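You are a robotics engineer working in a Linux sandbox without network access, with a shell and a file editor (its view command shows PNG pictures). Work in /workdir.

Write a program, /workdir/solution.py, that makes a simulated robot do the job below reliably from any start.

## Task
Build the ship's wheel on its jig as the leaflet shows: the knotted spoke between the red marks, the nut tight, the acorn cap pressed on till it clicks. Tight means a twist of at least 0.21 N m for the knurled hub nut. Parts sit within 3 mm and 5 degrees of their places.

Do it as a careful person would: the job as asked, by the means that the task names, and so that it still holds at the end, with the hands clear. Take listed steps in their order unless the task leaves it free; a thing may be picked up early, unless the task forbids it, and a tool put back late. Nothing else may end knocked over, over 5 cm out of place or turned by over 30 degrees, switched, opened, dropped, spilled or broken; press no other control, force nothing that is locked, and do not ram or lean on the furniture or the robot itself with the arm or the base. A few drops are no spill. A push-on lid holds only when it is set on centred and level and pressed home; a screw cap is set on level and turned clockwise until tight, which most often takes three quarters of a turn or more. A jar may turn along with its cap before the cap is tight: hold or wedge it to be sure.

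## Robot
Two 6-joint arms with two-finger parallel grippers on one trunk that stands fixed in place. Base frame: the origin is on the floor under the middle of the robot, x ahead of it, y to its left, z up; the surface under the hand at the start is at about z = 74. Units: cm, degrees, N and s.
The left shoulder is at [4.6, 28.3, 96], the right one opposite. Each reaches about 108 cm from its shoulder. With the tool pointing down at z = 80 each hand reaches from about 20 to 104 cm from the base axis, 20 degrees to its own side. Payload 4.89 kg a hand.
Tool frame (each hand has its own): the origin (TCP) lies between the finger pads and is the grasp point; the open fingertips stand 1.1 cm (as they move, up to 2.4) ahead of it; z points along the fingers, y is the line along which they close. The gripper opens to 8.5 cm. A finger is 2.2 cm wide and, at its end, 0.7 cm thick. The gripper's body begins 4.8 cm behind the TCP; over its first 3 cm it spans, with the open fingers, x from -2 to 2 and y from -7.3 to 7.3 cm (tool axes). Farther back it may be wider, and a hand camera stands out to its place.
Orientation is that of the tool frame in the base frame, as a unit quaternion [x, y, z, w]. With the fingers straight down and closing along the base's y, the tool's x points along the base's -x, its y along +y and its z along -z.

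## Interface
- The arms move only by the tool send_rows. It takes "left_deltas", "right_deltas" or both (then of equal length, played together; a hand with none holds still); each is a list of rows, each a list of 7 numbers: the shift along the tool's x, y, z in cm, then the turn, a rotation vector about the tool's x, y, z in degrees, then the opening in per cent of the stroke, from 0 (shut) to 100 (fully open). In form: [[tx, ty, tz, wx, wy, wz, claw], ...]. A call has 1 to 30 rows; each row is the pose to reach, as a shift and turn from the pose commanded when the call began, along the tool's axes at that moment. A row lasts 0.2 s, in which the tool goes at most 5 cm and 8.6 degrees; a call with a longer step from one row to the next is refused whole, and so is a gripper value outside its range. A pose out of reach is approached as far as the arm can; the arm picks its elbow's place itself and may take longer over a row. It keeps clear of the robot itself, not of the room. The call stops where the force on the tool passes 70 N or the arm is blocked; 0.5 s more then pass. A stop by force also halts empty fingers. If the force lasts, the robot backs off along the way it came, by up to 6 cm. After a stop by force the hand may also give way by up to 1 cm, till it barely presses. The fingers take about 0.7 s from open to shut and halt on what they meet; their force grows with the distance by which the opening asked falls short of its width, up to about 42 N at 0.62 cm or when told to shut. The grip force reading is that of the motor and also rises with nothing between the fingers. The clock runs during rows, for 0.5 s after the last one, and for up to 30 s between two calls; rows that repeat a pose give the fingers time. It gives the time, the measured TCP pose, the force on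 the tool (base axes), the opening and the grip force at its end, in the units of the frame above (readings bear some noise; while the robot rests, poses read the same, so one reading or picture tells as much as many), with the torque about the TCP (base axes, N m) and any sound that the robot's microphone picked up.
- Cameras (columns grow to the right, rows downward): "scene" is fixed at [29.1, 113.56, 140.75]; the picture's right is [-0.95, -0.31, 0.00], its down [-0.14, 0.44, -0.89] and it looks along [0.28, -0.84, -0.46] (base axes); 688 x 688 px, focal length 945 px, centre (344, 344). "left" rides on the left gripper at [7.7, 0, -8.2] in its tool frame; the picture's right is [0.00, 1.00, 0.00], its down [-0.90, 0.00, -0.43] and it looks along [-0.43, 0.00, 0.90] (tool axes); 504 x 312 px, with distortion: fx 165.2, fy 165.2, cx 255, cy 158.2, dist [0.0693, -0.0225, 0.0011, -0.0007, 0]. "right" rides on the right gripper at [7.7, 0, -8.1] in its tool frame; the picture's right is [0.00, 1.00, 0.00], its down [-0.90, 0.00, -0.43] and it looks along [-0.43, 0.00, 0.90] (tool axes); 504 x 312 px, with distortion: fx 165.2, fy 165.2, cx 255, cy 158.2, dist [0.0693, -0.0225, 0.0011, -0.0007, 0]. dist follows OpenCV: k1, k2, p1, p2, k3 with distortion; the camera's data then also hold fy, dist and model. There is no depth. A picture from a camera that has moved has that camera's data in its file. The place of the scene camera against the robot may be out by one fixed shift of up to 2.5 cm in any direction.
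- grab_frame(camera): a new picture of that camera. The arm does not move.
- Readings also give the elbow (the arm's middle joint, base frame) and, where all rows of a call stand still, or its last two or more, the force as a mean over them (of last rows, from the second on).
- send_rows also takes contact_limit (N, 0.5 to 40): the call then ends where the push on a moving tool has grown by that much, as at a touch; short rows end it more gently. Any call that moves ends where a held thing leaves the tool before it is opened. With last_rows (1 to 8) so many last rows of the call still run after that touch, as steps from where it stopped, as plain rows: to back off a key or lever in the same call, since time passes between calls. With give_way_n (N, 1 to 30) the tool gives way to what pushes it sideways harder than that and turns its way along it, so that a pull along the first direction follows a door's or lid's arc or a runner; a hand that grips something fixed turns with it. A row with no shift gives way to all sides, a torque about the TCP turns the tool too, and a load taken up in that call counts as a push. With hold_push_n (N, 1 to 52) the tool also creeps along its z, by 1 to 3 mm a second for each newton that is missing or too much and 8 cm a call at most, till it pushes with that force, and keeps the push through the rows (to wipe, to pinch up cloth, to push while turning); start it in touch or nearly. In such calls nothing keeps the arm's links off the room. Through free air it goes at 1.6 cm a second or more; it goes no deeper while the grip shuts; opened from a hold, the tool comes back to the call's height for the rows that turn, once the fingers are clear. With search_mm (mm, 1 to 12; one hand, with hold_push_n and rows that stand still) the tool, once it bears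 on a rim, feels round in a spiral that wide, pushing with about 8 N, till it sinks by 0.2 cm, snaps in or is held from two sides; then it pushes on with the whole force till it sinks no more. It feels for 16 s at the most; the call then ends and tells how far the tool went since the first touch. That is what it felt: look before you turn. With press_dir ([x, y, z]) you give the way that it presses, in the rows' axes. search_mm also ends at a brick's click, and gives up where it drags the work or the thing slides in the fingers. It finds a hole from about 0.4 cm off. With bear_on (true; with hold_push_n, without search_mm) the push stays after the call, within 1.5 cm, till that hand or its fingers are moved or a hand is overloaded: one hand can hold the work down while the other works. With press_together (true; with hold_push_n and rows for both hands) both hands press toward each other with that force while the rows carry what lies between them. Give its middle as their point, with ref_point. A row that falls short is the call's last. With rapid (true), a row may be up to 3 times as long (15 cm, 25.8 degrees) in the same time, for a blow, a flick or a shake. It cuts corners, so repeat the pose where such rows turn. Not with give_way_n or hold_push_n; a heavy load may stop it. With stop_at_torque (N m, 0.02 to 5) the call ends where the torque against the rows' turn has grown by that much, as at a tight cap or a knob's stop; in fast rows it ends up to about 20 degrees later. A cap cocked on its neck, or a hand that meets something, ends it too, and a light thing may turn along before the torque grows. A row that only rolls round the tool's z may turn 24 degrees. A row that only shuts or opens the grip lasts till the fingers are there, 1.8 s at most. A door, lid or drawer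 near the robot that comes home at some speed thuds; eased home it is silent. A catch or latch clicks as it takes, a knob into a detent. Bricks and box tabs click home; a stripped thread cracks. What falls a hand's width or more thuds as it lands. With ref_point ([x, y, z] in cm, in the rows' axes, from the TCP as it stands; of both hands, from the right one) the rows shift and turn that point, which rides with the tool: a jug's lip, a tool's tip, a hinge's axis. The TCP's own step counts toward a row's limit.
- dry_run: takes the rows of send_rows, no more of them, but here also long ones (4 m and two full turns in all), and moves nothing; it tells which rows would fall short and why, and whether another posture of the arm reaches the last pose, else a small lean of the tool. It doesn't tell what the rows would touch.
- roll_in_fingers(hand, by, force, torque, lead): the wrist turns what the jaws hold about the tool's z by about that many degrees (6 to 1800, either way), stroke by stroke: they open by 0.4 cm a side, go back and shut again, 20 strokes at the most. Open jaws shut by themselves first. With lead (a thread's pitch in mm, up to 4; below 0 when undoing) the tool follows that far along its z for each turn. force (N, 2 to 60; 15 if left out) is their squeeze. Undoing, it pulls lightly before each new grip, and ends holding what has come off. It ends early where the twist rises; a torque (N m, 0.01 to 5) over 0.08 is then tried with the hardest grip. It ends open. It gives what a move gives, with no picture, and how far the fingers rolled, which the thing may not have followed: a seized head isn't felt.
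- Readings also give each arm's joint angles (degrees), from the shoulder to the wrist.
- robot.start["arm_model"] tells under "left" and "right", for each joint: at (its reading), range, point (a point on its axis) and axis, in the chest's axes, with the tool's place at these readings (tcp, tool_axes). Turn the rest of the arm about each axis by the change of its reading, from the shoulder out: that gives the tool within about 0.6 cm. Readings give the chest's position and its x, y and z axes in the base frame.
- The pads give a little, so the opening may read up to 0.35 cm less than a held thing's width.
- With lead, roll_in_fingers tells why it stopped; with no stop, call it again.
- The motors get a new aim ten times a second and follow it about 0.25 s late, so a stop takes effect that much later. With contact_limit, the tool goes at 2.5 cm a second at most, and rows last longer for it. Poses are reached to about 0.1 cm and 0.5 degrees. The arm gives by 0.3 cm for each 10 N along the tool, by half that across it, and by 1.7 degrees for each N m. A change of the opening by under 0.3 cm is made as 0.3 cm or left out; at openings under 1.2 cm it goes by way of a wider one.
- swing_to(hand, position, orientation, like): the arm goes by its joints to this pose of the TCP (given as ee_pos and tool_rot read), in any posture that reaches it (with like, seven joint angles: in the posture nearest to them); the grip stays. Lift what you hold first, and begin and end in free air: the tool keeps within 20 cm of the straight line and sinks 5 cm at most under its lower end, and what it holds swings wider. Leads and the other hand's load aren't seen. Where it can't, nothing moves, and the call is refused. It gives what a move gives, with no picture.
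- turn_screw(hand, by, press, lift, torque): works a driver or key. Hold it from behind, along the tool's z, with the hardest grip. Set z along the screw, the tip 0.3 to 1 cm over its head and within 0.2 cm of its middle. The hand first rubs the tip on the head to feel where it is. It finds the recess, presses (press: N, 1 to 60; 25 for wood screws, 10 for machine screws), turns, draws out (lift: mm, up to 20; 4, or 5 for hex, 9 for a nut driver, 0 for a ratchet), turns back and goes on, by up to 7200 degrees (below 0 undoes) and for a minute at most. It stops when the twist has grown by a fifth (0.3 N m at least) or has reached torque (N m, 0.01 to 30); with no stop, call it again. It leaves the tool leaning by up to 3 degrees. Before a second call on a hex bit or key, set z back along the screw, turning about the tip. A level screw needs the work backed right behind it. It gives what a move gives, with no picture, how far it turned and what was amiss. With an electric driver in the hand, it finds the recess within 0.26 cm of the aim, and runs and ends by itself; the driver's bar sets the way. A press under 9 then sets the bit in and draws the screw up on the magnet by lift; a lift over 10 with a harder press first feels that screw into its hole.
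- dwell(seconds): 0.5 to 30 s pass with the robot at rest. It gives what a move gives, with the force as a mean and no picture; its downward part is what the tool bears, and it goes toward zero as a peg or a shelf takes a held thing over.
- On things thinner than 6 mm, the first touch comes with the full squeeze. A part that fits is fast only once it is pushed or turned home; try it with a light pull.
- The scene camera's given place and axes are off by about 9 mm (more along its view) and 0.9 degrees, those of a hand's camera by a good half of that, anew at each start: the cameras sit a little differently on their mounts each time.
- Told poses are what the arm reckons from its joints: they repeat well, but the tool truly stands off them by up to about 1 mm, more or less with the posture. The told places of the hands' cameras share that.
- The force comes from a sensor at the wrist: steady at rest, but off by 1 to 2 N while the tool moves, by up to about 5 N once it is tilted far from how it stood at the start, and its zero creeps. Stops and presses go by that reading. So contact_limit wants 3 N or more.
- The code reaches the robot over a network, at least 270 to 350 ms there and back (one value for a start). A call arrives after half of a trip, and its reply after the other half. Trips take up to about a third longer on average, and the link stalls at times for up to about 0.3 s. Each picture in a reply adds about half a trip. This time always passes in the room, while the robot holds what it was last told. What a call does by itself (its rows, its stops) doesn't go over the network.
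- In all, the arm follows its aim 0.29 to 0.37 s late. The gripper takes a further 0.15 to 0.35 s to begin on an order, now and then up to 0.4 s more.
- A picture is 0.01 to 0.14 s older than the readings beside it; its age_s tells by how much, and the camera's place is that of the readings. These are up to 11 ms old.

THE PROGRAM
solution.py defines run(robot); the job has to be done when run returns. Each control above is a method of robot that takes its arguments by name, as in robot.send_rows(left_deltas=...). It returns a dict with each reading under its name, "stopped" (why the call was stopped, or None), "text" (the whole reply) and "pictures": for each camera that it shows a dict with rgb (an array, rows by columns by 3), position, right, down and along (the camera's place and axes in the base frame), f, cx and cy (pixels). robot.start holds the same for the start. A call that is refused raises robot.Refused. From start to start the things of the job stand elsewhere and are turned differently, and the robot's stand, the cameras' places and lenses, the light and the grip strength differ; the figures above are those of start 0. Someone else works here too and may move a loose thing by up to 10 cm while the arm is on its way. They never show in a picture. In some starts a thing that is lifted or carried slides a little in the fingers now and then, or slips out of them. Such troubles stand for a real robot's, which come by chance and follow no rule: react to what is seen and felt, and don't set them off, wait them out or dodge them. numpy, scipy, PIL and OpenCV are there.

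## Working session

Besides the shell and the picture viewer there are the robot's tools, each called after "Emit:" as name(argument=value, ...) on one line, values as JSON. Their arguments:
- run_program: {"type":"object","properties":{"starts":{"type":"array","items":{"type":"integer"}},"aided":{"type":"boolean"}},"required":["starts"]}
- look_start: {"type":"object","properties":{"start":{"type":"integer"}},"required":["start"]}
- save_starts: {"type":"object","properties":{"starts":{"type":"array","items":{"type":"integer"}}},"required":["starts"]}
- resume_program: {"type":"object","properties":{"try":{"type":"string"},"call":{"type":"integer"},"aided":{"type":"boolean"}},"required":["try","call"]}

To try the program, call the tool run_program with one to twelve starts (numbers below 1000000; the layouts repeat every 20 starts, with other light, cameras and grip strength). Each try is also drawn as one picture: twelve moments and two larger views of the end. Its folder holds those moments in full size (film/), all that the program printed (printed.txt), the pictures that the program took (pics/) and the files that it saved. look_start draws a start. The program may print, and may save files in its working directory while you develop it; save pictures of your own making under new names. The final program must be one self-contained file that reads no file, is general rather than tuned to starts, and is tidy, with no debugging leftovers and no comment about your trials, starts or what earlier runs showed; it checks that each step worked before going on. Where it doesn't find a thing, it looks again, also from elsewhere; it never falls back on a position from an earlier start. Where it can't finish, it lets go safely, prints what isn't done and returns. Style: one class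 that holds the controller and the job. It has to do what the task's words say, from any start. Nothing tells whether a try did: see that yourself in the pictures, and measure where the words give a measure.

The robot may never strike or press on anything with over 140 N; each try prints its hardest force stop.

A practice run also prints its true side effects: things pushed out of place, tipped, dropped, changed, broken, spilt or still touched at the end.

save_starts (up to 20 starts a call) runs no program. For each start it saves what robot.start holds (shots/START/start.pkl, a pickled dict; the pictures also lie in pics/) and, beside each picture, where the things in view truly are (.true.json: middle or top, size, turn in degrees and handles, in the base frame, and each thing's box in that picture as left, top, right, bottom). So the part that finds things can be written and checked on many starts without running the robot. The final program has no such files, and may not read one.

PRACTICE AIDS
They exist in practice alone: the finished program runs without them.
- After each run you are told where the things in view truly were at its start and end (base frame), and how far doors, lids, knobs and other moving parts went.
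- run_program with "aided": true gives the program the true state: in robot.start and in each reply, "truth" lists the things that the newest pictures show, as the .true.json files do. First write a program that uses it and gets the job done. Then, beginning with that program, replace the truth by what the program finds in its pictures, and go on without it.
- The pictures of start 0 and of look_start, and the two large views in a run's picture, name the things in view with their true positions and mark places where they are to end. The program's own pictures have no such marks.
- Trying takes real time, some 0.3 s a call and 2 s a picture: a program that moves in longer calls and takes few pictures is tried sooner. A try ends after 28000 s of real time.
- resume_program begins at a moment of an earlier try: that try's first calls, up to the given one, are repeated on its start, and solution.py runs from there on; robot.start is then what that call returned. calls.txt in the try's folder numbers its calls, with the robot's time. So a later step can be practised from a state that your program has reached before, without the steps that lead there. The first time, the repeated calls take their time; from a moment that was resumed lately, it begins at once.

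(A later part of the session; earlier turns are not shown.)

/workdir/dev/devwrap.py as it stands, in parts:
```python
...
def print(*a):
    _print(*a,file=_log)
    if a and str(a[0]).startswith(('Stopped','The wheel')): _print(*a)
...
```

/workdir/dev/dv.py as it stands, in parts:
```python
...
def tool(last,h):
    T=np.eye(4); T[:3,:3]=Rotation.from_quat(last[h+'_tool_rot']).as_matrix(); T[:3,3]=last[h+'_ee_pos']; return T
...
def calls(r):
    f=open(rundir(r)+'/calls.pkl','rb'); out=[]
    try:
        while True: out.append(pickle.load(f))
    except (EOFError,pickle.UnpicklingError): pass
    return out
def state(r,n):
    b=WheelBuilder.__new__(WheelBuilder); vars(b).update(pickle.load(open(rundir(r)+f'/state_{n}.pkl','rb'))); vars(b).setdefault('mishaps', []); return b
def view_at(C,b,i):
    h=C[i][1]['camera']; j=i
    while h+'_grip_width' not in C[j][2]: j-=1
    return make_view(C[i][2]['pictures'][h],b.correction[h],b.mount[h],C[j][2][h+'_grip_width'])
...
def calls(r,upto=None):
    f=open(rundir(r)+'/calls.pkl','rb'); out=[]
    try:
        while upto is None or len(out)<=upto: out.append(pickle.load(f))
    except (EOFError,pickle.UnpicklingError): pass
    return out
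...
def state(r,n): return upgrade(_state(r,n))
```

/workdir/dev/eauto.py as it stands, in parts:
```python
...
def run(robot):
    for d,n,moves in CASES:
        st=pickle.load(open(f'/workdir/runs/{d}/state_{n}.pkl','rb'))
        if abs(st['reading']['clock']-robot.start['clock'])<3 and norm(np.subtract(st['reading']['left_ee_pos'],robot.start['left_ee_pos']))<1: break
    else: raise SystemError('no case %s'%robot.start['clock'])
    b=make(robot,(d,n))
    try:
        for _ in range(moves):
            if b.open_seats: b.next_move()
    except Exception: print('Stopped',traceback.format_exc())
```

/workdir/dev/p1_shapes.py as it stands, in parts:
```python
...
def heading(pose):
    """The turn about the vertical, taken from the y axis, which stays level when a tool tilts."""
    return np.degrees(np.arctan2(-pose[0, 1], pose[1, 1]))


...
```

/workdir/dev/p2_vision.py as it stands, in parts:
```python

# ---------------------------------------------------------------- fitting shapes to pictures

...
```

```bash
cd /workdir/runs/032_start6011; grep -v '^  *#' log.txt | cut -c1-260 | sed -n 1,150p
```

```text
FORCED [10, 17, 18, 18, 18]
find_jig() -> [75.13 0.18 77.03 y-0.0 l0.3]
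hand_eye() -> ([-0.33 0.24 0.45 y0.1 l0.2], [75.51 -0.06 76.58 y-0.0 l0.0], 0.08)
hand_eye() -> ([0.11 0.13 0.11 y0.8 l0.2], [75.65 -0.05 76.62 y0.0 l0.0], 0.09)
STATE 41 open 19
plan() -> {cost=1.58 hand=right hold={opening=3.00 site=9.5/-0 face=0 turn=0 tilt=0 roll=0 back=0} spin=0 entry=(0, king spoke, [0.00 0.00 0.80 y-0.0 l0.0]) target=[75.65 -0.05 77.42 y0.0 l0.0] part={name=king spoke pose=[63.04 -20.06 75.20 y-89.9 l0.1] match=
way_out() -> [0. 0. 0.]
pick(right) -> True 17s
fit_held(king spoke) -> {pose=[75.58 -0.01 81.31 y-0.3 l0.2] match=0.65 count=97}
sight_jig() -> {pose=[75.53 -0.05 76.52 y-0.0 l0.1] match=0.69 count=282}
fit_held(king spoke) -> {pose=[75.51 -0.13 79.88 y0.0 l0.5] match=0.59 count=96}
sight_jig() -> {pose=[75.54 -0.07 76.53 y-0.0 l0.1] match=0.71 count=264}
line_up(right) -> [85.09 0.05 79.92 y0.1 l0.5] 16s
lower(right) -> True 12s
sight_jig() -> {pose=[75.51 -0.07 76.51 y-0.0 l0.1] match=0.67 count=297}
sits(king spoke) -> True
seat(right) -> True 35s
MOVE True real 169
STATE 57 open 18
plan() -> {cost=1.55 hand=left hold={opening=3.00 site=9.5/-0 face=0 turn=0 tilt=0 roll=0 back=0} spin=0 entry=(1, spoke, [0.00 0.00 0.80 y-45.0 l0.0]) target=[75.65 -0.05 77.42 y-45.0 l0.0] part={name=spoke pose=[60.95 20.28 75.18 y89.9 l0.1] match=0.73 count
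way_out() -> [0. 0. 0.]
pick(left) -> True 23s
fit_held(spoke) -> {pose=[75.89 -0.18 81.09 y-45.0 l0.5] match=0.72 count=110}
sight_jig() -> {pose=[75.69 -0.08 76.57 y0.0 l0.0] match=0.75 count=423}
fit_held(spoke) -> {pose=[75.80 0.03 79.82 y-45.0 l0.1] match=0.75 count=109}
sight_jig() -> {pose=[75.67 -0.09 76.58 y0.0 l0.0] match=0.75 count=415}
line_up(left) -> [82.27 -6.56 80.21 y-45.0 l0.3] 18s
lower(left) -> True 13s
sight_jig() -> {pose=[75.66 -0.10 76.57 y0.0 l0.0] match=0.77 count=437}
sits(spoke) -> True
seat(left) -> True 38s
MOVE True real 232
STATE 75 open 17
plan() -> {cost=1.93 hand=left hold={opening=3.00 site=9.5/-0 face=0 turn=0 tilt=0 roll=0 back=0} spin=0 entry=(1, spoke, [0.00 0.00 0.80 y-135.0 l0.0]) target=[75.65 -0.05 77.42 y-135.0 l0.0] part={name=spoke pose=[65.83 20.11 75.19 y89.9 l0.1] match=0.74 cou
way_out() -> [0. 0. 0.]
pick(left) -> True 16s
fit_held(spoke) -> {pose=[75.61 -0.10 81.39 y-134.6 l0.4] match=0.78 count=109}
sight_jig() -> {pose=[75.63 -0.06 76.58 y0.0 l0.0] match=0.74 count=398}
fit_held(spoke) -> {pose=[75.85 -0.11 79.93 y-135.0 l0.2] match=0.77 count=108}
sight_jig() -> {pose=[75.61 -0.07 76.58 y0.0 l0.0] match=0.70 count=381}
line_up(left) -> [69.06 -6.75 79.94 y-135.0 l0.4] 18s
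lower(left) -> True 28s
sight_jig() -> {pose=[75.63 -0.07 76.56 y0.0 l0.0] match=0.72 count=401}
sits(spoke) -> True
seat(left) -> True 53s
MOVE True real 302
STATE 92 open 16
plan() -> {cost=2.15 hand=left hold={opening=3.00 site=9.5/-0 face=0 turn=0 tilt=0 roll=0 back=0} spin=0 entry=(1, spoke, [0.00 0.00 0.80 y45.0 l0.0]) target=[75.65 -0.05 77.42 y45.0 l0.0] part={name=spoke pose=[85.46 20.49 75.20 y89.9 l0.1] match=0.71 count=1
way_out() -> [0. 0. 0.]
pick(left) -> True 19s
fit_held(spoke) -> {pose=[75.79 -0.10 81.32 y45.1 l0.2] match=0.78 count=108}
sight_jig() -> {pose=[75.69 -0.03 76.58 y0.0 l0.0] match=0.73 count=536}
fit_held(spoke) -> {pose=[75.69 -0.13 79.86 y45.0 l0.3] match=0.78 count=108}
sight_jig() -> {pose=[75.67 -0.05 76.57 y0.0 l0.0] match=0.73 count=516}
line_up(left) -> [82.21 6.64 79.97 y45.2 l0.5] 11s
lower(left) -> True 12s
sight_jig() -> {pose=[75.68 -0.06 76.58 y0.0 l0.0] match=0.74 count=551}
sits(spoke) -> True
seat(left) -> True 30s
MOVE True real 352
STATE 108 open 15
plan() -> {cost=2.17 hand=left hold={opening=3.00 site=9.5/-0 face=0 turn=0 tilt=0 roll=0 back=0} spin=0 entry=(1, spoke, [0.00 0.00 0.80 y135.0 l0.0]) target=[75.65 -0.05 77.42 y135.0 l0.0] part={name=spoke pose=[70.72 20.48 75.21 y89.9 l0.1] match=0.81 count
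way_out() -> [0. 0. 0.]
pick(left) -> True 17s
fit_held(spoke) -> {pose=[75.73 -0.16 81.23 y134.5 l0.1] match=0.76 count=108}
sight_jig() -> {pose=[75.63 -0.04 76.58 y0.0 l0.1] match=0.71 count=525}
fit_held(spoke) -> {pose=[75.77 -0.32 79.85 y134.9 l0.1] match=0.76 count=108}
sight_jig() -> {pose=[75.65 -0.04 76.57 y0.0 l0.0] match=0.71 count=495}
line_up(left) -> [68.98 6.47 79.96 y135.4 l0.4] 12s
lower(left) -> False 55s
draw_out(left) -> None 16s
fit_held(spoke) -> {pose=[75.74 -0.35 82.80 y135.3 l9.4] match=0.73 count=105}
sight_jig() -> {pose=[75.65 0.07 76.59 y-0.6 l0.1] match=0.71 count=542}
fit_held(spoke) -> {pose=[75.77 -0.27 79.91 y134.6 l0.3] match=0.74 count=105}
sight_jig() -> {pose=[75.68 0.07 76.57 y-0.5 l0.1] match=0.74 count=373}
fit_held(spoke) -> {pose=[75.76 -0.26 79.84 y134.5 l0.4] match=0.73 count=105}
sight_jig() -> {pose=[75.66 0.08 76.58 y-0.6 l0.1] match=0.73 count=371}
fit_held(spoke) -> {pose=[75.83 -0.15 79.78 y134.5 l0.1] match=0.71 count=105}
sight_jig() -> {pose=[75.67 0.07 76.56 y-0.6 l0.1] match=0.73 count=367}
line_up(left) -> [69.27 6.45 79.85 y134.6 l9.3] 17s
lower(left) -> False 86s
draw_out(left) -> None 14s
fit_held(spoke) -> {pose=[75.74 -0.19 82.73 y135.1 l8.4] match=0.69 count=100}
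sight_jig() -> {pose=[75.57 0.02 76.58 y0.1 l0.1] match=0.75 count=420}
fit_held(spoke) -> {pose=[75.69 -0.17 79.85 y135.1 l0.2] match=0.65 count=100}
sight_jig() -> {pose=[75.57 0.01 76.59 y0.1 l0.0] match=0.77 count=277}
line_up(left) -> [69.32 6.08 79.82 y135.2 l17.8] 10s
lower(left) -> False 73s
draw_out(left) -> None 13s
seat(left) -> False 297s
The spoke can't be seated as it is held, so it is laid down to be taken anew.
fit_held(spoke) -> {pose=[79.89 14.29 78.99 y149.9 l7.9] match=0.71 count=96}
lay_down(left) -> None 20s
set_aside() -> None 20s
sight_jig() -> {pose=[75.56 -0.01 76.66 y0.1 l0.0] match=0.76 count=1034}
MOVE False real 695
STATE 155 open 15
plan() -> {cost=2.20 hand=left hold={opening=3.00 site=9.5/-0 face=0 turn=0 tilt=0 roll=0 back=0} spin=0 entry=(1, spoke, [0.00 0.00 0.80 y90.0 l0.0]) target=[75.65 -0.05 77.42 y90.0 l0.0] part={name=spoke pose=[80.44 20.09 75.21 y89.5 l0.1] match=0.80 count=1
way_out() -> [0. 0. 0.]
pick(left) -> True 16s
fit_held(spoke) -> {pose=[75.83 -0.14 81.34 y90.1 l0.3] match=0.69 count=108}
sight_jig() -> {pose=[75.58 0.02 76.57 y0.1 l0.0] match=0.75 count=568}
fit_held(spoke) -> {pose=[75.62 -0.18 79.94 y90.1 l0.4] match=0.76 count=108}
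sight_jig() -> {pose=[75.57 0.02 76.57 y0.1 l0.0] match=0.72 count=535}
line_up(left) -> [75.45 9.36 79.91 y90.0 l0.3] 12s
lower(left) -> True 38s
sight_jig() -> {pose=[75.58 -0.00 76.58 y0.1 l0.1] match=0.75 count=551}
sits(spoke) -> True
seat(left) -> True 56s
MOVE True real 767
STATE 171 open 14
plan() -> {cost=2.25 hand=left hold={opening=3.00 site=9.5/-0 face=0 turn=0 tilt=0 roll=0 back=0} spin=0 entry=(1, spoke, [0.00 0.00 0.80 y-90.0 l0.0]) target=[75.65 -0.05 77.42 y-90.0 l0.0] part={name=spoke pose=[90.33 20.26 75.20 y89.9 l0.1] match=0.84 count
way_out() -> [0. 0. 0.]
pick(left) -> True 22s
fit_held(spoke) -> {pose=[75.68 -0.20 81.40 y-90.2 l0.6] match=0.77 count=109}
sight_jig() -> {pose=[75.57 -0.04 76.58 y0.1 l0.0] match=0.74 count=660}
fit_held(spoke) -> {pose=[75.79 -0.03 79.91 y-89.7 l0.1] match=0.75 count=109}
sight_jig() -> {pose=[75.59 -0.05 76.57 y0.1 l0.0] match=0.75 count=643}
line_up(left) -> [75.71 -9.32 80.16 y-89.8 l0.6] 18s
lower(left) -> True 38s
sight_jig() -> {pose=[75.59 -0.04 76.58 y0.1 l0.0] match=0.75 count=673}
sits(spoke) -> True
seat(left) -> True 63s
MOVE True real 853
STATE 188 open 13
plan() -> {cost=2.27 hand=left hold={opening=3.00 site=9.5/-0 face=0 turn=0 tilt=0 roll=0 back=0} spin=0 entry=(1, spoke, [0.00 0.00 0.80 y135.0 l0.0]) target=[75.65 -0.05 77.42 y135.0 l0.0] part={name=spoke pose=[75.62 20.28 75.21 y89.9 l0.1] match=0.77 count
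way_out() -> [0. 0. 0.]
pick(left) -> True 20s
fit_held(spoke) -> {pose=[75.75 -0.17 81.38 y134.9 l0.1] match=0.78 count=109}
sight_jig() -> {pose=[75.57 0.01 76.56 y0.1 l0.1] match=0.73 count=669}
fit_held(spoke) -> {pose=[75.82 -0.19 79.82 y135.4 l0.3] match=0.75 count=109}
sight_jig() -> {pose=[75.56 0.00 76.57 y0.1 l0.1] match=0.74 count=621}
fit_held(spoke) -> {pose=[75.74 -0.22 79.82 y135.3 l0.3] match=0.78 count=109}
sight_jig() -> {pose=[75.57 0.01 76.55 y0.1 l0.1] match=0.73 count=622}
line_up(left) -> [68.89 6.50 79.91 y135.1 l0.9] 17s
lower(left) -> False 124s
draw_out(left) -> None 18s
fit_held(spoke) -> {pose=[75.61 -0.36 82.32 y134.6 l6.5] match=0.72 count=106}
sight_jig() -> {pose=[75.45 -0.04 76.56 y0.7 l0.1] match=0.72 count=663}
fit_held(spoke) -> {pose=[75.54 -0.33 79.73 y135.8 l0.3] match=0.74 count=106}
sight_jig() -> {pose=[75.47 -0.02 76.57 y0.7 l0.1] match=0.73 count=476}
fit_held(spoke) -> {pose=[75.61 -0.20 79.85 y135.8 l0.2] match=0.75 count=106}
sight_jig() -> {pose=[75.47 -0.03 76.57 y0.7 l0.0] match=0.74 count=476}
line_up(left) -> [68.89 6.23 79.82 y135.7 l7.7] 14s
lower(left) -> False 53s
draw_out(left) -> None 17s
fit_held(spoke) -> {pose=[75.78 -0.32 82.58 y134.5 l8.4] match=0.72 count=102}
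sight_jig() -> {pose=[75.46 -0.07 76.57 y0.8 l0.1] match=0.75 count=532}
fit_held(spoke) -> {pose=[75.65 -0.24 79.69 y135.7 l0.3] match=0.70 count=102}
sight_jig() -> {pose=[75.46 -0.03 76.59 y0.8 l0.0] match=0.75 count=416}
```

View /workdir/runs/032_start6011/film.png

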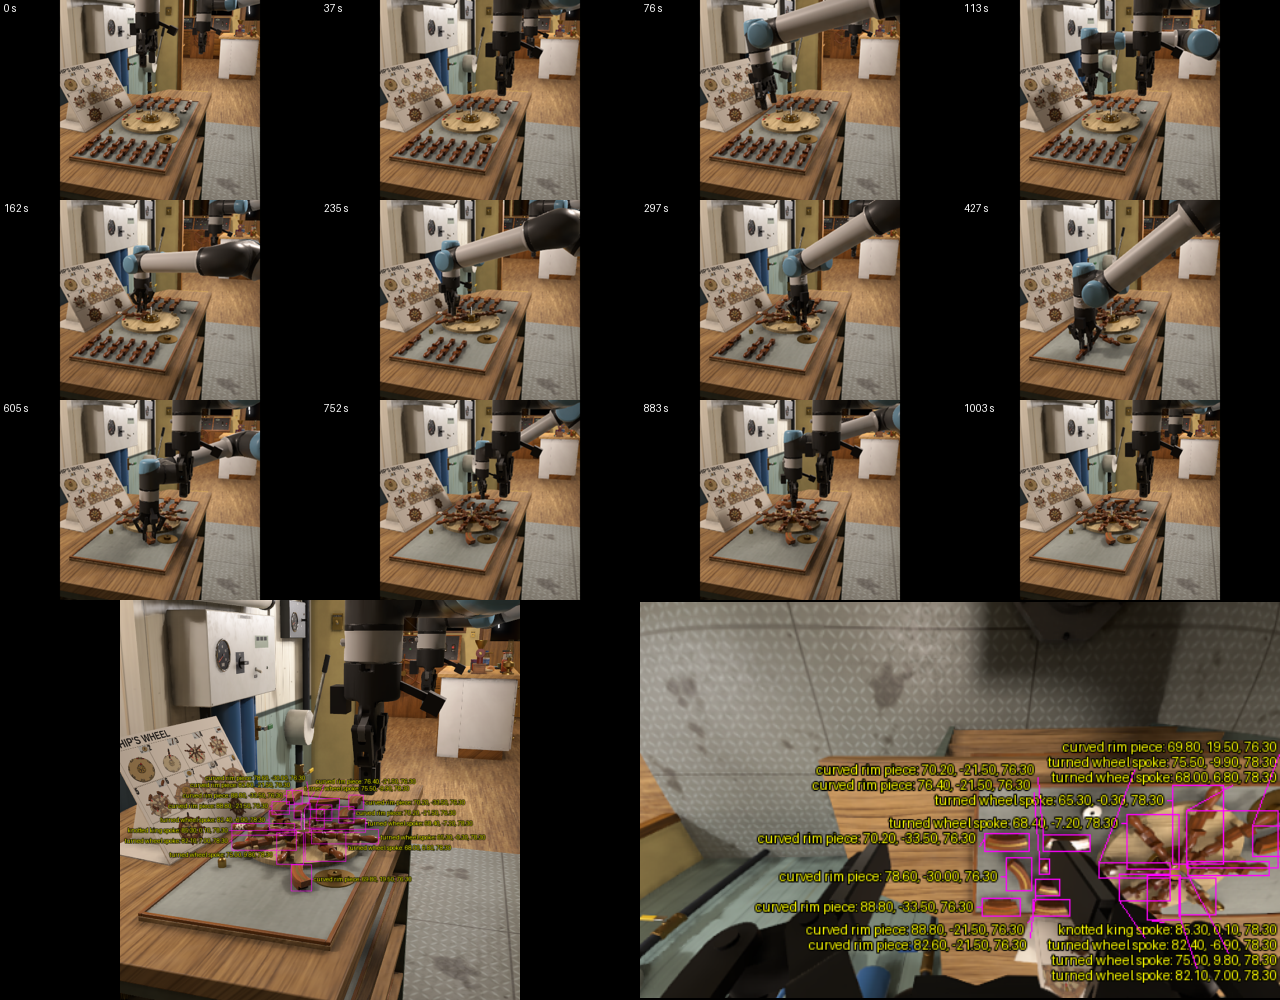

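```bash
cd /workdir/runs/032_start6011; grep -v '^  *#' log.txt | cut -c1-200 | sed -n 150,260p
```

```text
sight_jig() -> {pose=[75.46 -0.03 76.59 y0.8 l0.0] match=0.75 count=416}
fit_held(spoke) -> {pose=[75.65 -0.24 79.79 y135.7 l0.4] match=0.70 count=102}
sight_jig() -> {pose=[75.47 -0.04 76.60 y0.8 l0.0] match=0.75 count=418}
line_up(left) -> [69.11 6.01 79.79 y135.8 l16.2] 12s
lower(left) -> True 78s
sight_jig() -> {pose=[75.46 -0.13 76.61 y0.2 l0.2] match=0.34 count=521}
sits(spoke) -> False
sight_jig() -> {pose=[75.34 -0.08 76.59 y1.2 l0.1] match=0.72 count=927}
sits(spoke) -> True
seat(left) -> True 344s
MOVE True real 1218
STATE 232 open 12
plan() -> {cost=2.48 hand=left hold={opening=3.00 site=9.5/-0 face=0 turn=0 tilt=0 roll=0 back=0} spin=0 entry=(1, spoke, [0.00 0.00 0.80 y180.0 l0.0]) target=[75.65 -0.05 77.42 y-180.0 l0.0] part={na
way_out() -> [1.05 1.82 0.  ]
pick(left) -> True 19s
fit_held(spoke) -> {pose=[75.64 -0.01 81.31 y-179.7 l0.4] match=0.74 count=109}
sight_jig() -> {pose=[75.35 -0.08 76.57 y1.3 l0.0] match=0.71 count=795}
fit_held(spoke) -> {pose=[75.55 -0.21 79.93 y-178.7 l0.6] match=0.77 count=109}
sight_jig() -> {pose=[75.37 -0.09 76.58 y1.2 l0.0] match=0.71 count=743}
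line_up(left) -> [66.11 -0.39 80.05 y-178.7 l0.9] 23s
lower(left) -> True 33s
sight_jig() -> {pose=[75.37 -0.09 76.57 y1.3 l0.0] match=0.72 count=756}
sits(spoke) -> True
seat(left) -> True 64s
MOVE True real 1301
STATE 251 open 11
plan() -> {cost=1.90 hand=right hold={opening=3.50 site=10.6/90 face=0 turn=180 tilt=0 roll=0 back=0} spin=0 entry=(2, rim piece, [0.00 0.00 0.80 y112.5 l0.0]) target=[75.65 -0.05 77.42 y112.5 l0.0] p
way_out() -> [0. 0. 0.]
pick(right) -> True 26s
fit_held(rim piece) -> {pose=[75.61 -0.21 81.88 y111.9 l0.9] match=0.61 count=77}
sight_jig() -> {pose=[75.28 -0.05 76.51 y0.8 l0.1] match=0.45 count=861}
fit_held(rim piece) -> {pose=[75.22 -0.10 80.33 y113.2 l0.3] match=0.61 count=77}
sight_jig() -> {pose=[75.57 -0.05 76.51 y-0.2 l0.3] match=0.25 count=755}
line_up(right) -> None 16s
seat(right) -> False 16s
The rim piece can't be seated as it is held, so it is laid down to be taken anew.
fit_held(rim piece) -> {pose=[60.93 14.28 77.62 y30.4 l0.9] match=0.80 count=79}
lay_down(right) -> None 24s
set_aside() -> None 25s
sight_jig() -> {pose=[75.21 -0.10 76.64 y1.2 l0.1] match=0.68 count=1478}
MOVE False real 1374
STATE 274 open 11
plan() -> {cost=1.78 hand=right hold={opening=3.50 site=10.6/90 face=0 turn=180 tilt=0 roll=0 back=0} spin=0 entry=(2, rim piece, [0.00 0.00 0.80 y112.5 l0.0]) target=[75.65 -0.05 77.42 y112.5 l0.0] p
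way_out() -> [0. 0. 0.]
pick(right) -> True 19s
fit_held(rim piece) -> {pose=[75.56 -0.18 81.72 y111.9 l0.5] match=0.65 count=77}
sight_jig() -> {pose=[75.45 -0.09 76.43 y0.3 l0.2] match=0.35 count=858}
line_up(right) -> None 12s
seat(right) -> False 12s
The rim piece can't be seated as it is held, so it is laid down to be taken anew.
fit_held(rim piece) -> {pose=[83.85 -38.85 77.75 y120.3 l0.6] match=0.73 count=77}
lay_down(right) -> None 27s
set_aside() -> None 27s
sight_jig() -> {pose=[75.21 -0.08 76.66 y1.2 l0.1] match=0.68 count=1479}
MOVE False real 1437
STATE 293 open 11
plan() -> {cost=1.64 hand=right hold={opening=3.50 site=10.6/90 face=0 turn=180 tilt=0 roll=0 back=0} spin=0 entry=(2, rim piece, [0.00 0.00 0.80 y112.5 l0.0]) target=[75.65 -0.05 77.42 y112.5 l0.0] p
way_out() -> [0. 0. 0.]
pick(right) -> True 19s
fit_held(rim piece) -> {pose=[75.56 -0.15 81.76 y111.6 l0.8] match=0.62 count=77}
sight_jig() -> {pose=[75.44 -0.08 76.43 y0.4 l0.2] match=0.35 count=872}
fit_held(rim piece) -> {pose=[75.39 -0.09 80.26 y113.2 l0.3] match=0.63 count=77}
sight_jig() -> {pose=[75.60 -0.07 76.43 y-0.1 l0.2] match=0.27 count=751}
line_up(right) -> None 16s
seat(right) -> False 16s
The rim piece can't be seated as it is held, so it is laid down to be taken anew.
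fit_held(rim piece) -> {pose=[83.75 -38.89 77.84 y118.7 l0.5] match=0.73 count=76}
lay_down(right) -> None 26s
set_aside() -> None 26s
sight_jig() -> {pose=[75.22 -0.08 76.63 y1.2 l0.1] match=0.68 count=1480}
MOVE False real 1505
STATE 314 open 11
plan() -> {cost=1.63 hand=right hold={opening=3.50 site=10.6/90 face=0 turn=180 tilt=0 roll=0 back=0} spin=0 entry=(2, rim piece, [0.00 0.00 0.80 y112.5 l0.0]) target=[75.65 -0.05 77.42 y112.5 l0.0] p
way_out() -> [0. 0. 0.]
pick(right) -> True 20s
fit_held(rim piece) -> {pose=[75.54 -0.10 81.74 y111.5 l1.0] match=0.60 count=78}
sight_jig() -> {pose=[75.29 -0.06 76.52 y0.8 l0.1] match=0.46 count=850}
fit_held(rim piece) -> {pose=[75.21 -0.11 80.31 y113.6 l0.4] match=0.66 count=77}
sight_jig() -> {pose=[75.58 0.01 76.56 y-0.3 l0.4] match=0.24 count=748}
line_up(right) -> None 16s
seat(right) -> False 16s
The rim piece can't be seated as it is held, so it is laid down to be taken anew.
fit_held(rim piece) -> {pose=[83.72 -38.86 77.83 y119.9 l0.5] match=0.76 count=77}
lay_down(right) -> None 31s
set_aside() -> None 31s
sight_jig() -> {pose=[75.20 -0.09 76.64 y1.2 l0.1] match=0.68 count=1479}
MOVE False real 1579
STATE 335 open 11
plan() -> {cost=1.64 hand=right hold={opening=3.50 site=10.6/90 face=0 turn=180 tilt=0 roll=0 back=0} spin=0 entry=(2, rim piece, [0.00 0.00 0.80 y112.5 l0.0]) target=[75.65 -0.05 77.42 y112.5 l0.0] p
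way_out() -> [0. 0. 0.]
pick(right) -> True 21s
fit_held(rim piece) -> {pose=[75.65 -0.12 81.90 y111.8 l0.6] match=0.65 count=77}
sight_jig() -> {pose=[75.31 -0.03 76.51 y0.7 l0.1] match=0.43 count=869}
fit_held(rim piece) -> {pose=[75.25 -0.04 80.37 y113.2 l0.1] match=0.63 count=77}
sight_jig() -> {pose=[75.60 -0.07 76.49 y-0.3 l0.4] match=0.25 count=751}
line_up(right) -> None 17s
seat(right) -> False 17s
The rim piece can't be seated as it is held, so it is laid down to be taken anew.
fit_held(rim piece) -> {pose=[83.80 -38.87 77.68 y120.0 l0.4] match=0.74 count=77}
lay_down(right) -> None 28s
set_aside() -> None 29s
sight_jig() -> {pose=[75.19 -0.09 76.64 y1.1 l0.1] match=0.68 count=1481}
MOVE False real 1652
STATE 356 open 11
plan() -> {cost=1.64 hand=right hold={opening=3.50 site=10.6/90 face=0 turn=180 tilt=0 roll=0 back=0} spin=0 entry=(2, rim piece, [0.00 0.00 0.80 y112.5 l0.0]) target=[75.65 -0.05 77.42 y112.5 l0.0] p
way_out() -> [0. 0. 0.]
pick(right) -> True 19s
fit_held(rim piece) -> {pose=[75.52 -0.06 81.85 y111.5 l0.6] match=0.65 count=77}
sight_jig() -> {pose=[75.39 0.00 76.51 y0.3 l0.2] match=0.35 count=863}
fit_held(rim piece) -> {pose=[75.37 0.03 80.32 y113.0 l0.1] match=0.58 count=77}
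sight_jig() -> {pose=[75.59 -0.02 76.49 y-0.2 l0.3] match=0.24 count=747}
```

```bash
cd /workdir/runs/032_start6011; awk '/^STATE 108/,/^STATE 155/' log.txt | grep '^  *#' | cut -c1-330 | head -50
```

```text
  #109 send_rows l n=7  [70.65, 29.96, 81.21] F [-0.2, -0.2, 0.3] M [0.04, -0.01, 0.01] w 3.01 0.0 q7 88.9 t 238.4  
  #110 grab_frame
  #111 send_rows l n=1  [70.7, 29.98, 79.88] F [0.3, -0.2, 0.4] M [0.05, 0.08, 0.0] w 3.01 0.1 q7 88.8 t 240.1  
  #112 send_rows l n=6 {'contact_limit': 8} [70.71, 29.96, 77.74] F [0.1, -0.2, 0.5] M [0.06, 0.05, -0.01] w 3.01 0.2 q7 88.8 t 242.2  
  #113 send_rows l n=1  [70.72, 29.96, 77.74] F [-0.1, -0.3, 0.5] M [0.08, 0.01, 0.0] w 2.01 38.6 q7 88.8 t 243.8  
  #114 send_rows l n=6 {'contact_limit': 14} [70.67, 29.96, 80.71] F [0.2, 0.4, -0.6] M [-0.04, 0.07, -0.03] w 2.01 39.1 q7 88.8 t 246.0  
  #115 send_rows l n=12  [68.95, 6.62, 83.76] F [0.1, 0.4, -0.4] M [-0.04, 0.05, 0.01] w 2.01 38.9 q7 153.5 t 249.3  
  #116 grab_frame
  #117 send_rows l n=1  [68.97, 6.43, 82.42] F [0.1, -0.1, -0.3] M [0.05, 0.04, 0.0] w 2.01 38.6 q7 154.1 t 251.4  
  #118 grab_frame
  #119 send_rows l n=1  [68.97, 6.42, 82.43] F [-0.1, -0.1, -0.4] M [0.04, 0.0, 0.0] w 2.01 38.5 q7 154.1 t 253.5  
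  #120 send_rows l n=19 {'contact_limit': 9} [68.95, 6.53, 80.68] F [0.2, 0.4, 0.0] M [-0.02, 0.0, -0.02] w 2.01 38.4 q7 154.1 t 257.3 stopped in row 15 (left hand): the force on the tool changed by as muc 
  #121 send_rows l n=5 {'hold_push_n': 10, 'search_mm': 2.5, 'press_dir': [-0.005879735411906269, 0.006739696713647864, 0.9999600017999176]} [68.63, 7.28, 80.39] F [2.7, 4.9, 2.4] M [0.05, -0.15, -0.14] w 2.01 38.9 q7 153.9 t 265.4  ['the left tool went since the first touch: [-0.3, 0.73, -0.07]']
  #122 send_rows l n=3  [68.61, 7.19, 80.53] F [1.7, 3.2, -1.4] M [0.12, -0.04, -0.15] w 2.01 38.3 q7 153.9 t 267.0  
  #123 send_rows l n=7 {'contact_limit': 10} [68.52, 7.06, 83.07] F [0.3, -0.3, -1.0] M [0.05, 0.07, -0.02] w 2.01 38.7 q7 154.2 t 269.3  
  #124 send_rows l n=6  [68.93, 6.36, 83.76] F [-0.2, 0.3, -0.1] M [-0.03, 0.01, -0.01] w 2.01 38.6 q7 154.5 t 271.6  
  #125 grab_frame
  #126 send_rows l n=2  [69.17, 6.33, 82.42] F [-0.1, 0.1, -0.6] M [-0.02, 0.01, 0.01] w 2.01 38.7 q7 155.3 t 273.6  
  #127 grab_frame
  #128 send_rows l n=1  [69.18, 6.33, 82.27] F [-0.1, 0.1, 0.2] M [-0.03, 0.0, -0.01] w 2.01 38.6 q7 155.3 t 275.7  
  #129 grab_frame
  #130 send_rows l n=1  [69.27, 6.44, 82.27] F [-0.2, 0.3, -0.2] M [-0.05, -0.02, 0.01] w 2.01 38.9 q7 155.1 t 277.7  
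  #131 grab_frame
  #132 send_rows l n=1  [69.27, 6.45, 82.39] F [-0.1, 0.2, -0.5] M [-0.02, -0.02, 0.0] w 2.01 39.2 q7 155.1 t 279.6  
  #133 send_rows l n=19 {'contact_limit': 9} [69.27, 6.5, 80.45] F [-0.5, 1.3, 1.1] M [-0.1, -0.06, 0.02] w 2.01 38.9 q7 155.1 t 283.6 stopped in row 16 (left hand): the force on the tool changed by as muc 
  #134 send_rows l n=5 {'hold_push_n': 10, 'search_mm': 2.5, 'press_dir': [0.15931778078809108, 0.009101588079158986, 0.9871853958700927]} [68.51, 6.92, 80.35] F [-1.1, 0.8, 8.9] M [0.25, 0.2, 0.06] w 2.01 38.3 q7 154.4 t 296.7  ['the left tool went since the first touch: [-0.74, 0.42, -0.08]']
  #135 send_rows l n=3  [68.48, 6.91, 80.34] F [0.4, 0.5, -0.1] M [-0.01, 0.01, 0.0] w 2.01 39.1 q7 154.4 t 298.3  
  #136 send_rows l n=7 {'contact_limit': 10} [68.45, 6.92, 82.86] F [0.0, -0.1, -0.8] M [0.04, 0.0, -0.03] w 2.01 38.6 q7 154.4 t 300.6  
  #137 send_rows l n=6  [69.16, 6.3, 83.84] F [-0.2, -0.2, 0.2] M [0.05, -0.03, -0.02] w 2.01 39.3 q7 155.9 t 302.8  
  #138 grab_frame
  #139 send_rows l n=2  [69.29, 6.13, 82.31] F [0.1, -0.3, -0.4] M [0.05, 0.0, 0.02] w 2.01 38.7 q7 157.8 t 305.0  
  #140 grab_frame
  #141 send_rows l n=1  [69.32, 6.03, 82.3] F [-0.4, 0.1, -0.3] M [0.0, -0.06, 0.01] w 2.01 38.9 q7 157.8 t 307.0  
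  #142 send_rows l n=19 {'contact_limit': 9} [69.3, 6.12, 80.39] F [0.4, 0.2, 0.5] M [0.02, 0.05, 0.02] w 2.01 39.0 q7 158.0 t 311.1 stopped in row 16 (left hand): the force on the tool changed by as muc 
  #143 send_rows l n=5 {'hold_push_n': 10, 'search_mm': 2.5, 'press_dir': [0.30368371248116904, 0.016402953692014933, 0.9526316947718195]} [68.71, 6.66, 80.28] F [0.5, 1.6, 9.1] M [0.12, 0.02, 0.11] w 2.01 38.7 q7 156.7 t 322.0  ['the left tool went since the first touch: [-0.59, 0.54, -0.09]']
  #144 send_rows l n=3  [68.69, 6.66, 80.28] F [-0.1, 0.4, 0.4] M [0.01, 0.01, 0.02] w 2.01 38.7 q7 156.4 t 323.5  
  #145 send_rows l n=7 {'contact_limit': 10} [68.72, 6.65, 82.83] F [-0.3, 0.4, -0.8] M [-0.02, -0.02, 0.01] w 2.01 39.0 q7 156.4 t 325.9  
  #146 send_rows l n=12  [72.15, 18.76, 80.2] F [-0.3, 0.3, 0.1] M [-0.03, -0.04, 0.02] w 2.01 38.9 q7 161.6 t 329.4  
  #147 grab_frame
  #148 send_rows l n=13 {'contact_limit': 6} [72.32, 18.63, 77.88] F [-0.2, 0.4, 1.2] M [-0.09, -0.09, 0.05] w 2.01 38.6 q7 162.9 t 333.3 stopped in row 12 (left hand): the force on the tool changed by as muc 
  #149 send_rows l n=1  [72.3, 18.63, 77.88] F [-0.7, 0.4, 0.6] M [-0.05, -0.14, 0.03] w 3.01 0.1 q7 162.8 t 334.8  
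  #150 send_rows l n=4  [73.54, 17.92, 81.03] F [-0.2, 0.3, 0.1] M [0.0, -0.05, 0.0] w 3.01 0.1 q7 163.3 t 336.5  
  #151 grab_frame
  #152 send_rows l n=2  [73.5, 17.9, 88.01] F [-0.1, 0.2, 0.1] M [-0.01, -0.02, 0.02] w 3.01 0.0 q7 163.3 t 338.4  
  #153 send_rows l n=21  [74.41, 3.12, 95.61] F [0.3, -0.1, -1.1] M [0.05, 0.07, -0.02] w 8.53 0.1 q7 47.1 t 343.5  
  #154 send_rows l n=8  [74.54, 0.02, 97.25] F [0.0, 0.3, -0.6] M [-0.02, 0.03, -0.04] w 8.53 0.1 q7 22.1 t 346.1  
  #155 grab_frame
```

```bash
cd /workdir/dev; cat > t43.py <<'E'
from dv import *
r='032_start6011'
C=calls(r,135); b=state(r,108)
for i in (110,116,118,125,127,129,131):
    v=view_at(C,b,i); print(i, v.tool[:3,3], round(heading(v.tool),2), C[i][2]['pictures']['left'].get('age_s'))
for i in (115,117,119,120,121): print(i, C[i][2]['left_ee_pos'], C[i][2]['text'][:400].replace('\n',' | '))
print(b.correction['left'])
E
python3 t43.py; sed -n '/^def make_view/,/^def /p;/^def fit_held/,/^def /p;/^def fit(/,/^def /p' p2_vision.py; sed -n 1,297p p1_shapes.py | sed -n '/^# -.*parts/,$p' | head -150
```

```text
110 [70.68 29.79 81.26] 90.12 0.027
116 [69.11  6.42 83.79] 134.8 0.027
118 [69.11  6.21 82.44] 135.28 0.022
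125 [69.04  6.11 83.81] 135.69 0.044
127 [69.35  6.09 82.38] 134.71 0.022
129 [69.33  6.11 82.29] 134.68 0.03
131 [69.43  6.23 82.27] 134.67 0.028
115 [68.95, 6.62, 83.76] clock: 249.3 | left_ee_pos: [68.95, 6.62, 83.76] | left_tool_rot: [0.923, -0.384, 0.001, -0.001] | left_ft_force: [0.1, 0.4, -0.4] | left_moment: [-0.04, 0.05, 0.01] | left_grip_width: 2.01 | left_finger_force: 38.9 | left_joint angles: [18.7, 40.3, 0.0, 81.2, 121.7, 90.2, 153.5] | left_elbow: [31.8, 32.49, 128.42] | right_ee_pos: [52.0, -41.87, 104.06] | right_tool_rot: [-0.002, 1.0, -0.001, 0.0] | right_ft_force: [-0
117 [68.97, 6.43, 82.42] clock: 251.4 | left_ee_pos: [68.97, 6.43, 82.42] | left_tool_rot: [0.925, -0.381, 0.001, -0.001] | left_ft_force: [0.1, -0.1, -0.3] | left_moment: [0.05, 0.04, 0.0] | left_grip_width: 2.01 | left_finger_force: 38.6 | left_joint angles: [18.8, 41.4, 0.0, 81.5, 123.1, 90.2, 154.1] | left_elbow: [32.4, 32.31, 127.9] | right_ee_pos: [51.99, -41.87, 104.06] | right_tool_rot: [-0.002, 1.0, -0.001, 0.0] | right_ft_force: [0.0
119 [68.97, 6.42, 82.43] clock: 253.5 | left_ee_pos: [68.97, 6.42, 82.43] | left_tool_rot: [0.925, -0.381, 0.001, -0.001] | left_ft_force: [-0.1, -0.1, -0.4] | left_moment: [0.04, 0.0, 0.0] | left_grip_width: 2.01 | left_finger_force: 38.5 | left_joint angles: [18.8, 41.4, 0.0, 81.6, 123.1, 90.2, 154.1] | left_elbow: [32.4, 32.31, 127.9] | right_ee_pos: [51.99, -41.88, 104.06] | right_tool_rot: [-0.002, 1.0, -0.001, 0.0] | right_ft_force: [0.0
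120 [68.95, 6.53, 80.68] clock: 257.3 | left_ee_pos: [68.95, 6.53, 80.68] | left_tool_rot: [0.925, -0.38, 0.004, -0.002] | left_ft_force: [0.2, 0.4, 0.0] | left_moment: [-0.02, 0.0, -0.02] | left_grip_width: 2.01 | left_finger_force: 38.4 | left_joint angles: [18.8, 42.5, 0.0, 82.6, 125.6, 90.2, 154.1] | left_elbow: [33.0, 32.1, 127.3] | right_ee_pos: [52.0, -41.87, 104.05] | right_tool_rot: [-0.002, 1.0, -0.001, 0.0] | right_ft_force: [0.2, -
121 [68.63, 7.28, 80.39] clock: 265.4 | left_ee_pos: [68.63, 7.28, 80.39] | left_tool_rot: [0.925, -0.379, -0.002, -0.005] | left_ft_force: [2.7, 4.9, 2.4] | left_mean force: [-1.37, 0.71, 6.87] | left_moment: [0.05, -0.15, -0.14] | left_grip_width: 2.01 | left_finger_force: 38.9 | left_joint angles: [18.4, 42.3, 0.0, 83.3, 125.5, 90.6, 153.9] | left_elbow: [32.9, 32.3, 127.4] | right_ee_pos: [51.99, -41.87, 104.06] | right_tool_rot: [-0.002, 
[[ 1.   -0.01 -0.    0.11]
 [ 0.01  1.    0.    0.13]
 [ 0.   -0.    1.    0.11]
 [ 0.    0.    0.    1.  ]]
def make_view(picture, correction, mount, width):
    """A hand camera's picture with its corrected pose and the channels that edges are sought in."""
    told = told_pose(picture)
    rgb = np.array(picture["rgb"], np.float32)
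    rgb *= 110.0 / max(np.percentile(rgb[:200].mean(2), 70), 20.0)
    tool = told @ inv(mount)
    return SimpleNamespace(told=told, pose=told @ correction, tool=tool, rgb=rgb, channels=edge_channels(rgb),
                           dist=np.array(picture.get("dist", np.zeros(5)), float),
                           focal=np.array([picture["f"], picture.get("fy", picture["f"])]),
                           centre=np.array([picture["cx"], picture["cy"]]) - 0.5,
                           fingers=moved_solids(gripper_solids(width), tool))


def project(view, points):
def fit(views, body, pose, pivot, slack, blockers=(), reaches=(3, 2, 1.4, 1, 0.8), start=np.zeros(6)):
    """Moves a body till its edges lie on those of the pictures.

    It shifts along and turns about the axes of pivot, each as freely as slack says. The result's
    match is the share of its visible edges that the pictures bear out, edges along and across weighing alike.
    """
    local, twist = inv(pivot) @ pose, np.array(start, float)
    stiffness = np.diag(1.0 / np.square(slack))
    for reach in reaches:
        now = pivot @ from_twist(twist) @ local
        seen = [edge_errors(view, body, now, pivot @ frame(twist[:3]), blockers, reach) for view in views]
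        rows = np.vstack(seen)
        if len(rows) < 12:
            return SimpleNamespace(pose=now, match=0.0, count=len(rows))
        jacobian, offset, clear, step = rows[:, :6], rows[:, 6], rows[:, 7], np.zeros(6)
        for _ in range(6):
            weight = 2.0 * clear / (1 + ((jacobian @ step - offset) / (0.4 * reach)) ** 2)
            step = np.linalg.solve(jacobian.T @ (jacobian * weight[:, None]) + stiffness,
                                   jacobian.T @ (weight * offset) - stiffness @ twist)
        twist += step
    share = np.concatenate([((normals @ inv(normals.T @ normals + 0.5 * np.eye(2))) * normals).sum(1) * len(normals)
                            for normals in (errors[:, 8:] for errors in seen)]) / (2 * len(rows))
    match = share @ (np.minimum(2 * clear, 1) * np.exp(-((jacobian @ step - offset) / 0.85) ** 2))
    return SimpleNamespace(pose=pivot @ from_twist(twist) @ local, match=float(match), count=len(rows) // len(views))


def search(view, body, pose, pivot, slack, spans, blockers=(), tries=4):
def fit_held(view, name, pose, site):
    """Fits a part in the fingers. A slide or a swing is believed only where it fits clearly better than none."""
    kind, curved = KINDS[name], name == "rim piece"
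    centre = site.pose[:3, 3]
    pivot = frame(carry(pose, centre * (0, 0, 1) if curved else centre), heading(view.tool))
    results = []
    for slid, swung in product((False, True), (False,) if name == "cap" else (False, True)):
        along, give = span(1.5 if slid else 0.3, 0.15), 0.8 if slid else 0.15
        spans = [along, [0], span(1.05, 0.15) - 0.6 if slid else [0], [0], span(12, 2) if swung else [0], [0]]
        slack = [give, 0.1, 0.8 if slid else 0.06, 1, 6 if swung else 0.7, 0.7]
        if curved:      # it slides along its own arc
            spans[0], spans[5] = [0], np.degrees(along / norm(centre))
            slack[0], slack[5] = 0.1, np.degrees(give / norm(centre))
        found = search(view, kind.shape, pose, pivot, slack, spans, tries=2 + 2 * slid)
        results.append((found.match - (0.1 if kind.is_round else 0.035) * (slid + swung), found))
    return max(results, key=lambda result: result[0])[1]


def new_part(name, found):
# ---------------------------------------------------------------- shapes of the parts
# edges: rows of a point and a tangent.  turned: outlines of round bodies, which depend on the eye.
# solids: convex bodies, each as ten bounding planes, that hide what lies behind them.

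def line(a, b, count):
    a, b = np.array(a, float), np.array(b, float)
    along = (np.arange(count)[:, None] + 1.0) / (count + 1.0)
    return np.hstack([a + (b - a) * along, np.tile((b - a) / norm(b - a), (count, 1))])


def outline(corners, spacing):
    pairs = zip(corners, corners[1:] + corners[:1])
    return np.vstack([line(a, b, max(1, round(norm(np.subtract(a, b)) / spacing))) for a, b in pairs])


def arc(radius, height, count, start=0.0, end=360.0, centre=0.0):
    angles = start + (end - start) * (np.arange(count) + 0.5) / count
    return np.array([np.r_[polar(radius, a, height) + (centre, 0, 0), polar(1, a + 90)] for a in angles])


def prism_edges(profile, half_width, spacing):
    """Edges of a profile in the xz plane that is drawn out along y."""
    sides = [outline([(x, y, z) for x, z in profile], spacing) for y in (-half_width, half_width)]
    count = max(1, round(2 * half_width / spacing))
    return np.vstack(sides + [line((x, -half_width, z), (x, half_width, z), count) for x, z in profile])


def block(low, high):
    planes = np.c_[np.vstack([np.eye(3), -np.eye(3)]), np.r_[high, np.negative(low)] - 0.03]
    return np.vstack([planes, planes[:4]])


def post(radius, bottom, top, centre=0.0):
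    sides = [np.r_[polar(1, a), 0.92 * radius + centre * polar(1, a)[0]] for a in range(0, 360, 45)]
    return np.array(sides + [[0, 0, 1, top - 0.03], [0, 0, -1, -bottom - 0.03]])


def turned(origin, axis, stations, radii):
    radii = np.broadcast_to(radii, len(stations)).astype(float)
    return np.array(origin, float), np.array(axis, float), np.c_[stations, radii, np.gradient(radii, stations)]


def shape(edges, solids, round_bodies=()):
    return SimpleNamespace(edges=np.vstack(edges), solids=np.array(solids), turned=list(round_bodies))


def moved_solids(solids, pose):
    normals = solids[..., :3] @ pose[:3, :3].T
    return np.concatenate([normals, (solids[..., 3] + normals @ pose[:3, 3])[..., None]], -1)


def moved(body, pose):
    turn = pose[:3, :3]
    return shape([np.hstack([carry(pose, body.edges[:, :3]), body.edges[:, 3:] @ turn.T])],
                 moved_solids(body.solids, pose),
                 [(carry(pose, origin), turn @ axis, profile) for origin, axis, profile in body.turned])


def joined(bodies):
    return shape([b.edges for b in bodies], np.vstack([b.solids for b in bodies]),
                 [t for b in bodies for t in b.turned])


def jig_shape():
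    """Origin on the hub's axis at the jig's face, x toward the red marks."""
    fork = [(-1.78, 0), (1.78, 0), (1.78, 1.35), (1.06, 1.35),
            (1.06, 0.78), (-1.06, 0.78), (-1.06, 1.35), (-1.78, 1.35)]
    cradle = moved(shape([prism_edges(fork, 0.49, 0.7)],
                         [block((-1.78, -0.49, 0), (1.78, 0.49, 0.78)), block((1.06, -0.49, 0), (1.78, 0.49, 1.35)),
                          block((-1.78, -0.49, 0), (-1.06, 0.49, 1.35))]), frame((12.57, 0, 0), 90))
    pin = shape([np.zeros((0, 6))], [post(0.28, 0, 2.2, 3.4)], [turned((3.4, 0, 0), (0, 0, 1), [1.1, 1.4, 1.7], 0.28)])
    marks = [outline([(5.2, -1.55, 0), (7.77, 0, 0), (5.2, 1.55, 0)], 0.4)]
    marks += [outline([(11.88, 1.91 * s, 0), (12.89, 1.91 * s, 0), (12.89, 4.0 * s, 0), (11.88, 4.0 * s, 0)], 0.4)
              for s in (-1, 1)]
    disc = shape([arc(JIG_RADIUS, 0, 160), arc(4.37, 0.72, 48), arc(4.39, 0, 48), arc(2.05, 2.41, 24)] + marks,
                 [post(JIG_RADIUS, -JIG_HEIGHT, 0), post(4.37, 0, 0.72), post(2.05, 0, 2.41), post(0.43, 0, STUD_TOP)],
                 [turned((0, 0, 0), (0, 0, 1), np.linspace(3.0, 6.2, 9), 0.39)])
    return joined([disc] + [moved(b, frame(yaw=a)) for a in range(0, 360, 45) for b in (cradle, pin)])


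def spoke_shape(knotted):
    """As it lies on the wheel: origin on the hub's axis, level with the underside, x toward the handle."""
    notched = [(8.39, 0.05), (13.24, 0.05), (13.24, 1.8), (11.83, 1.8),
               (11.83, 0.91), (9.3, 0.91), (9.3, 1.8), (8.39, 1.8)]
    root = [(2.3, 0.05), (4.57, 0.05), (4.57, 1.8), (2.3, 1.8)]
    bodies = [turned((0, 0, 0.92), (1, 0, 0), [6.0, 6.4, 6.8, 7.2, 7.6], [0.70, 0.775, 0.775, 0.695, 0.615])]
    if not knotted:
        bodies.append(turned((0, 0, 0.92), (1, 0, 0), [13.7, 14.2, 14.8, 15.4, 16.0, 16.5, 17.0],
                             [0.54, 0.57, 0.66, 0.77, 0.83, 0.81, 0.675]))
    return shape([prism_edges(notched, 0.99, 0.45), prism_edges(root, 0.775, 0.45)]
                 + [arc(0.325, z, 16, centre=3.4) for z in (0, 1.8)],
                 [block((2.3, -0.775, 0), (4.57, 0.775, 1.8)), block((8.39, -0.99, 0), (13.24, 0.99, 0.91)),
                  block((8.39, -0.99, 0), (9.3, 0.99, 1.8)), block((11.83, -0.99, 0), (13.24, 0.99, 1.8)),
                  block((4.5, -0.45, 0.45), (8.4, 0.45, 1.4)), block((13.2, -0.45, 0.45), (17.4, 0.45, 1.4))], bodies)


def rim_shape():
    """As it lies on the wheel: origin on the hub's axis, level with the underside, x through its middle."""
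    inner, outer, lap, top, joint, shoulder = 9.39, 11.75, 0.95, 2.16, 0.09, 1.09

    def end(radius, setback):
        return 22.5 - np.degrees(np.arcsin(setback / radius))

    edges = [arc(r, top, 12, -21, 21) for r in (10.34, 10.85)]
    for r in (inner, outer):
        far, near = end(r, joint), end(r, shoulder)
        edges += [arc(r, top, 18, -far, far), arc(r, 0.05, 10, -near, near)]
        for s in (-1, 1):
            edges += [arc(r, lap, 2, s * near, s * far), line(polar(r, s * far, lap), polar(r, s * far, top), 3),
                      line(polar(r, s * near, 0), polar(r, s * near, lap), 2)]
    for s, (setback, z) in product((-1, 1), ((joint, top), (joint, lap), (shoulder, 0.05))):
        edges.append(line(polar(inner, s * end(inner, setback), z), polar(outer, s * end(outer, setback), z), 6))
    solids = []
    for bottom, setback in ((lap, joint), (0, shoulder)):
        for a in (-16.9, -5.6, 5.6, 16.9):
            slab = moved_solids(block((inner + 0.02, -1.3, bottom), (outer - 0.08, 1.3, top)), frame(yaw=a))
            slab[6:8] = [np.r_[polar(1, s * 112.5), -setback - 0.03] for s in (-1, 1)]
            solids.append(slab)
    return shape(edges, solids)


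def plate_shape():
    return shape([arc(4.19, 0.31, 56), arc(4.19, 0.08, 32),
                  arc(1.45, 1.42, 24), arc(1.45, 0.34, 16), arc(0.515, 1.42, 16)],
                 [post(4.19, 0, 0.31), post(1.45, 0, 1.42)], [turned((0, 0, 0), (0, 0, 1), [0.6, 0.9, 1.2], 1.45)])


def nut_shape():
    return shape([arc(1.65, 1.2, 40), arc(1.65, 0.05, 32), arc(0.41, 1.2, 20)], [post(1.65, 0, 1.2)],
                 [turned((0, 0, 0), (0, 0, 1), [0.3, 0.6, 0.9], 1.68)])


def cap_shape():
    """The dome is a ball: a turned body without an axis of its own."""
    return shape([arc(0.88, 0.05, 24)], [post(0.88, 0, 1.3), post(0.6, 1.2, 1.85)],
                 [turned((0, 0, 0), (0, 0, 1), [0.3, 0.55, 0.8, 1.05], 0.88),
                  turned((0, 0, 1.27), (0, 0, 0), [0, 1], 0.88)])


def gripper_solids(width):
    """What the fingers and their links hide, in the tool frame."""
    half, tip = width / 2, FINGER_TIP + 0.15 - 1.3 * (width / STROKE) ** 3
    finger = [((-1.2, half - 0.08, -3), (1.2, half + 0.85, tip)),
              ((-1.3, half + 0.3, -4), (1.3, half + 1.6, tip - 2.0)),
              ((-1.5, min(half, 0.5 * half + 0.6), -12), (1.5, 8, tip - 4.3))]
    return np.array([block(low, high) for low, high in finger] + [block((-1.9, -4, -12), (1.9, 4, -4.9))]
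                    + [block((a, -e, c), (d, -b, f)) for (a, b, c), (d, e, f) in finger])


def surface_points(body):
```

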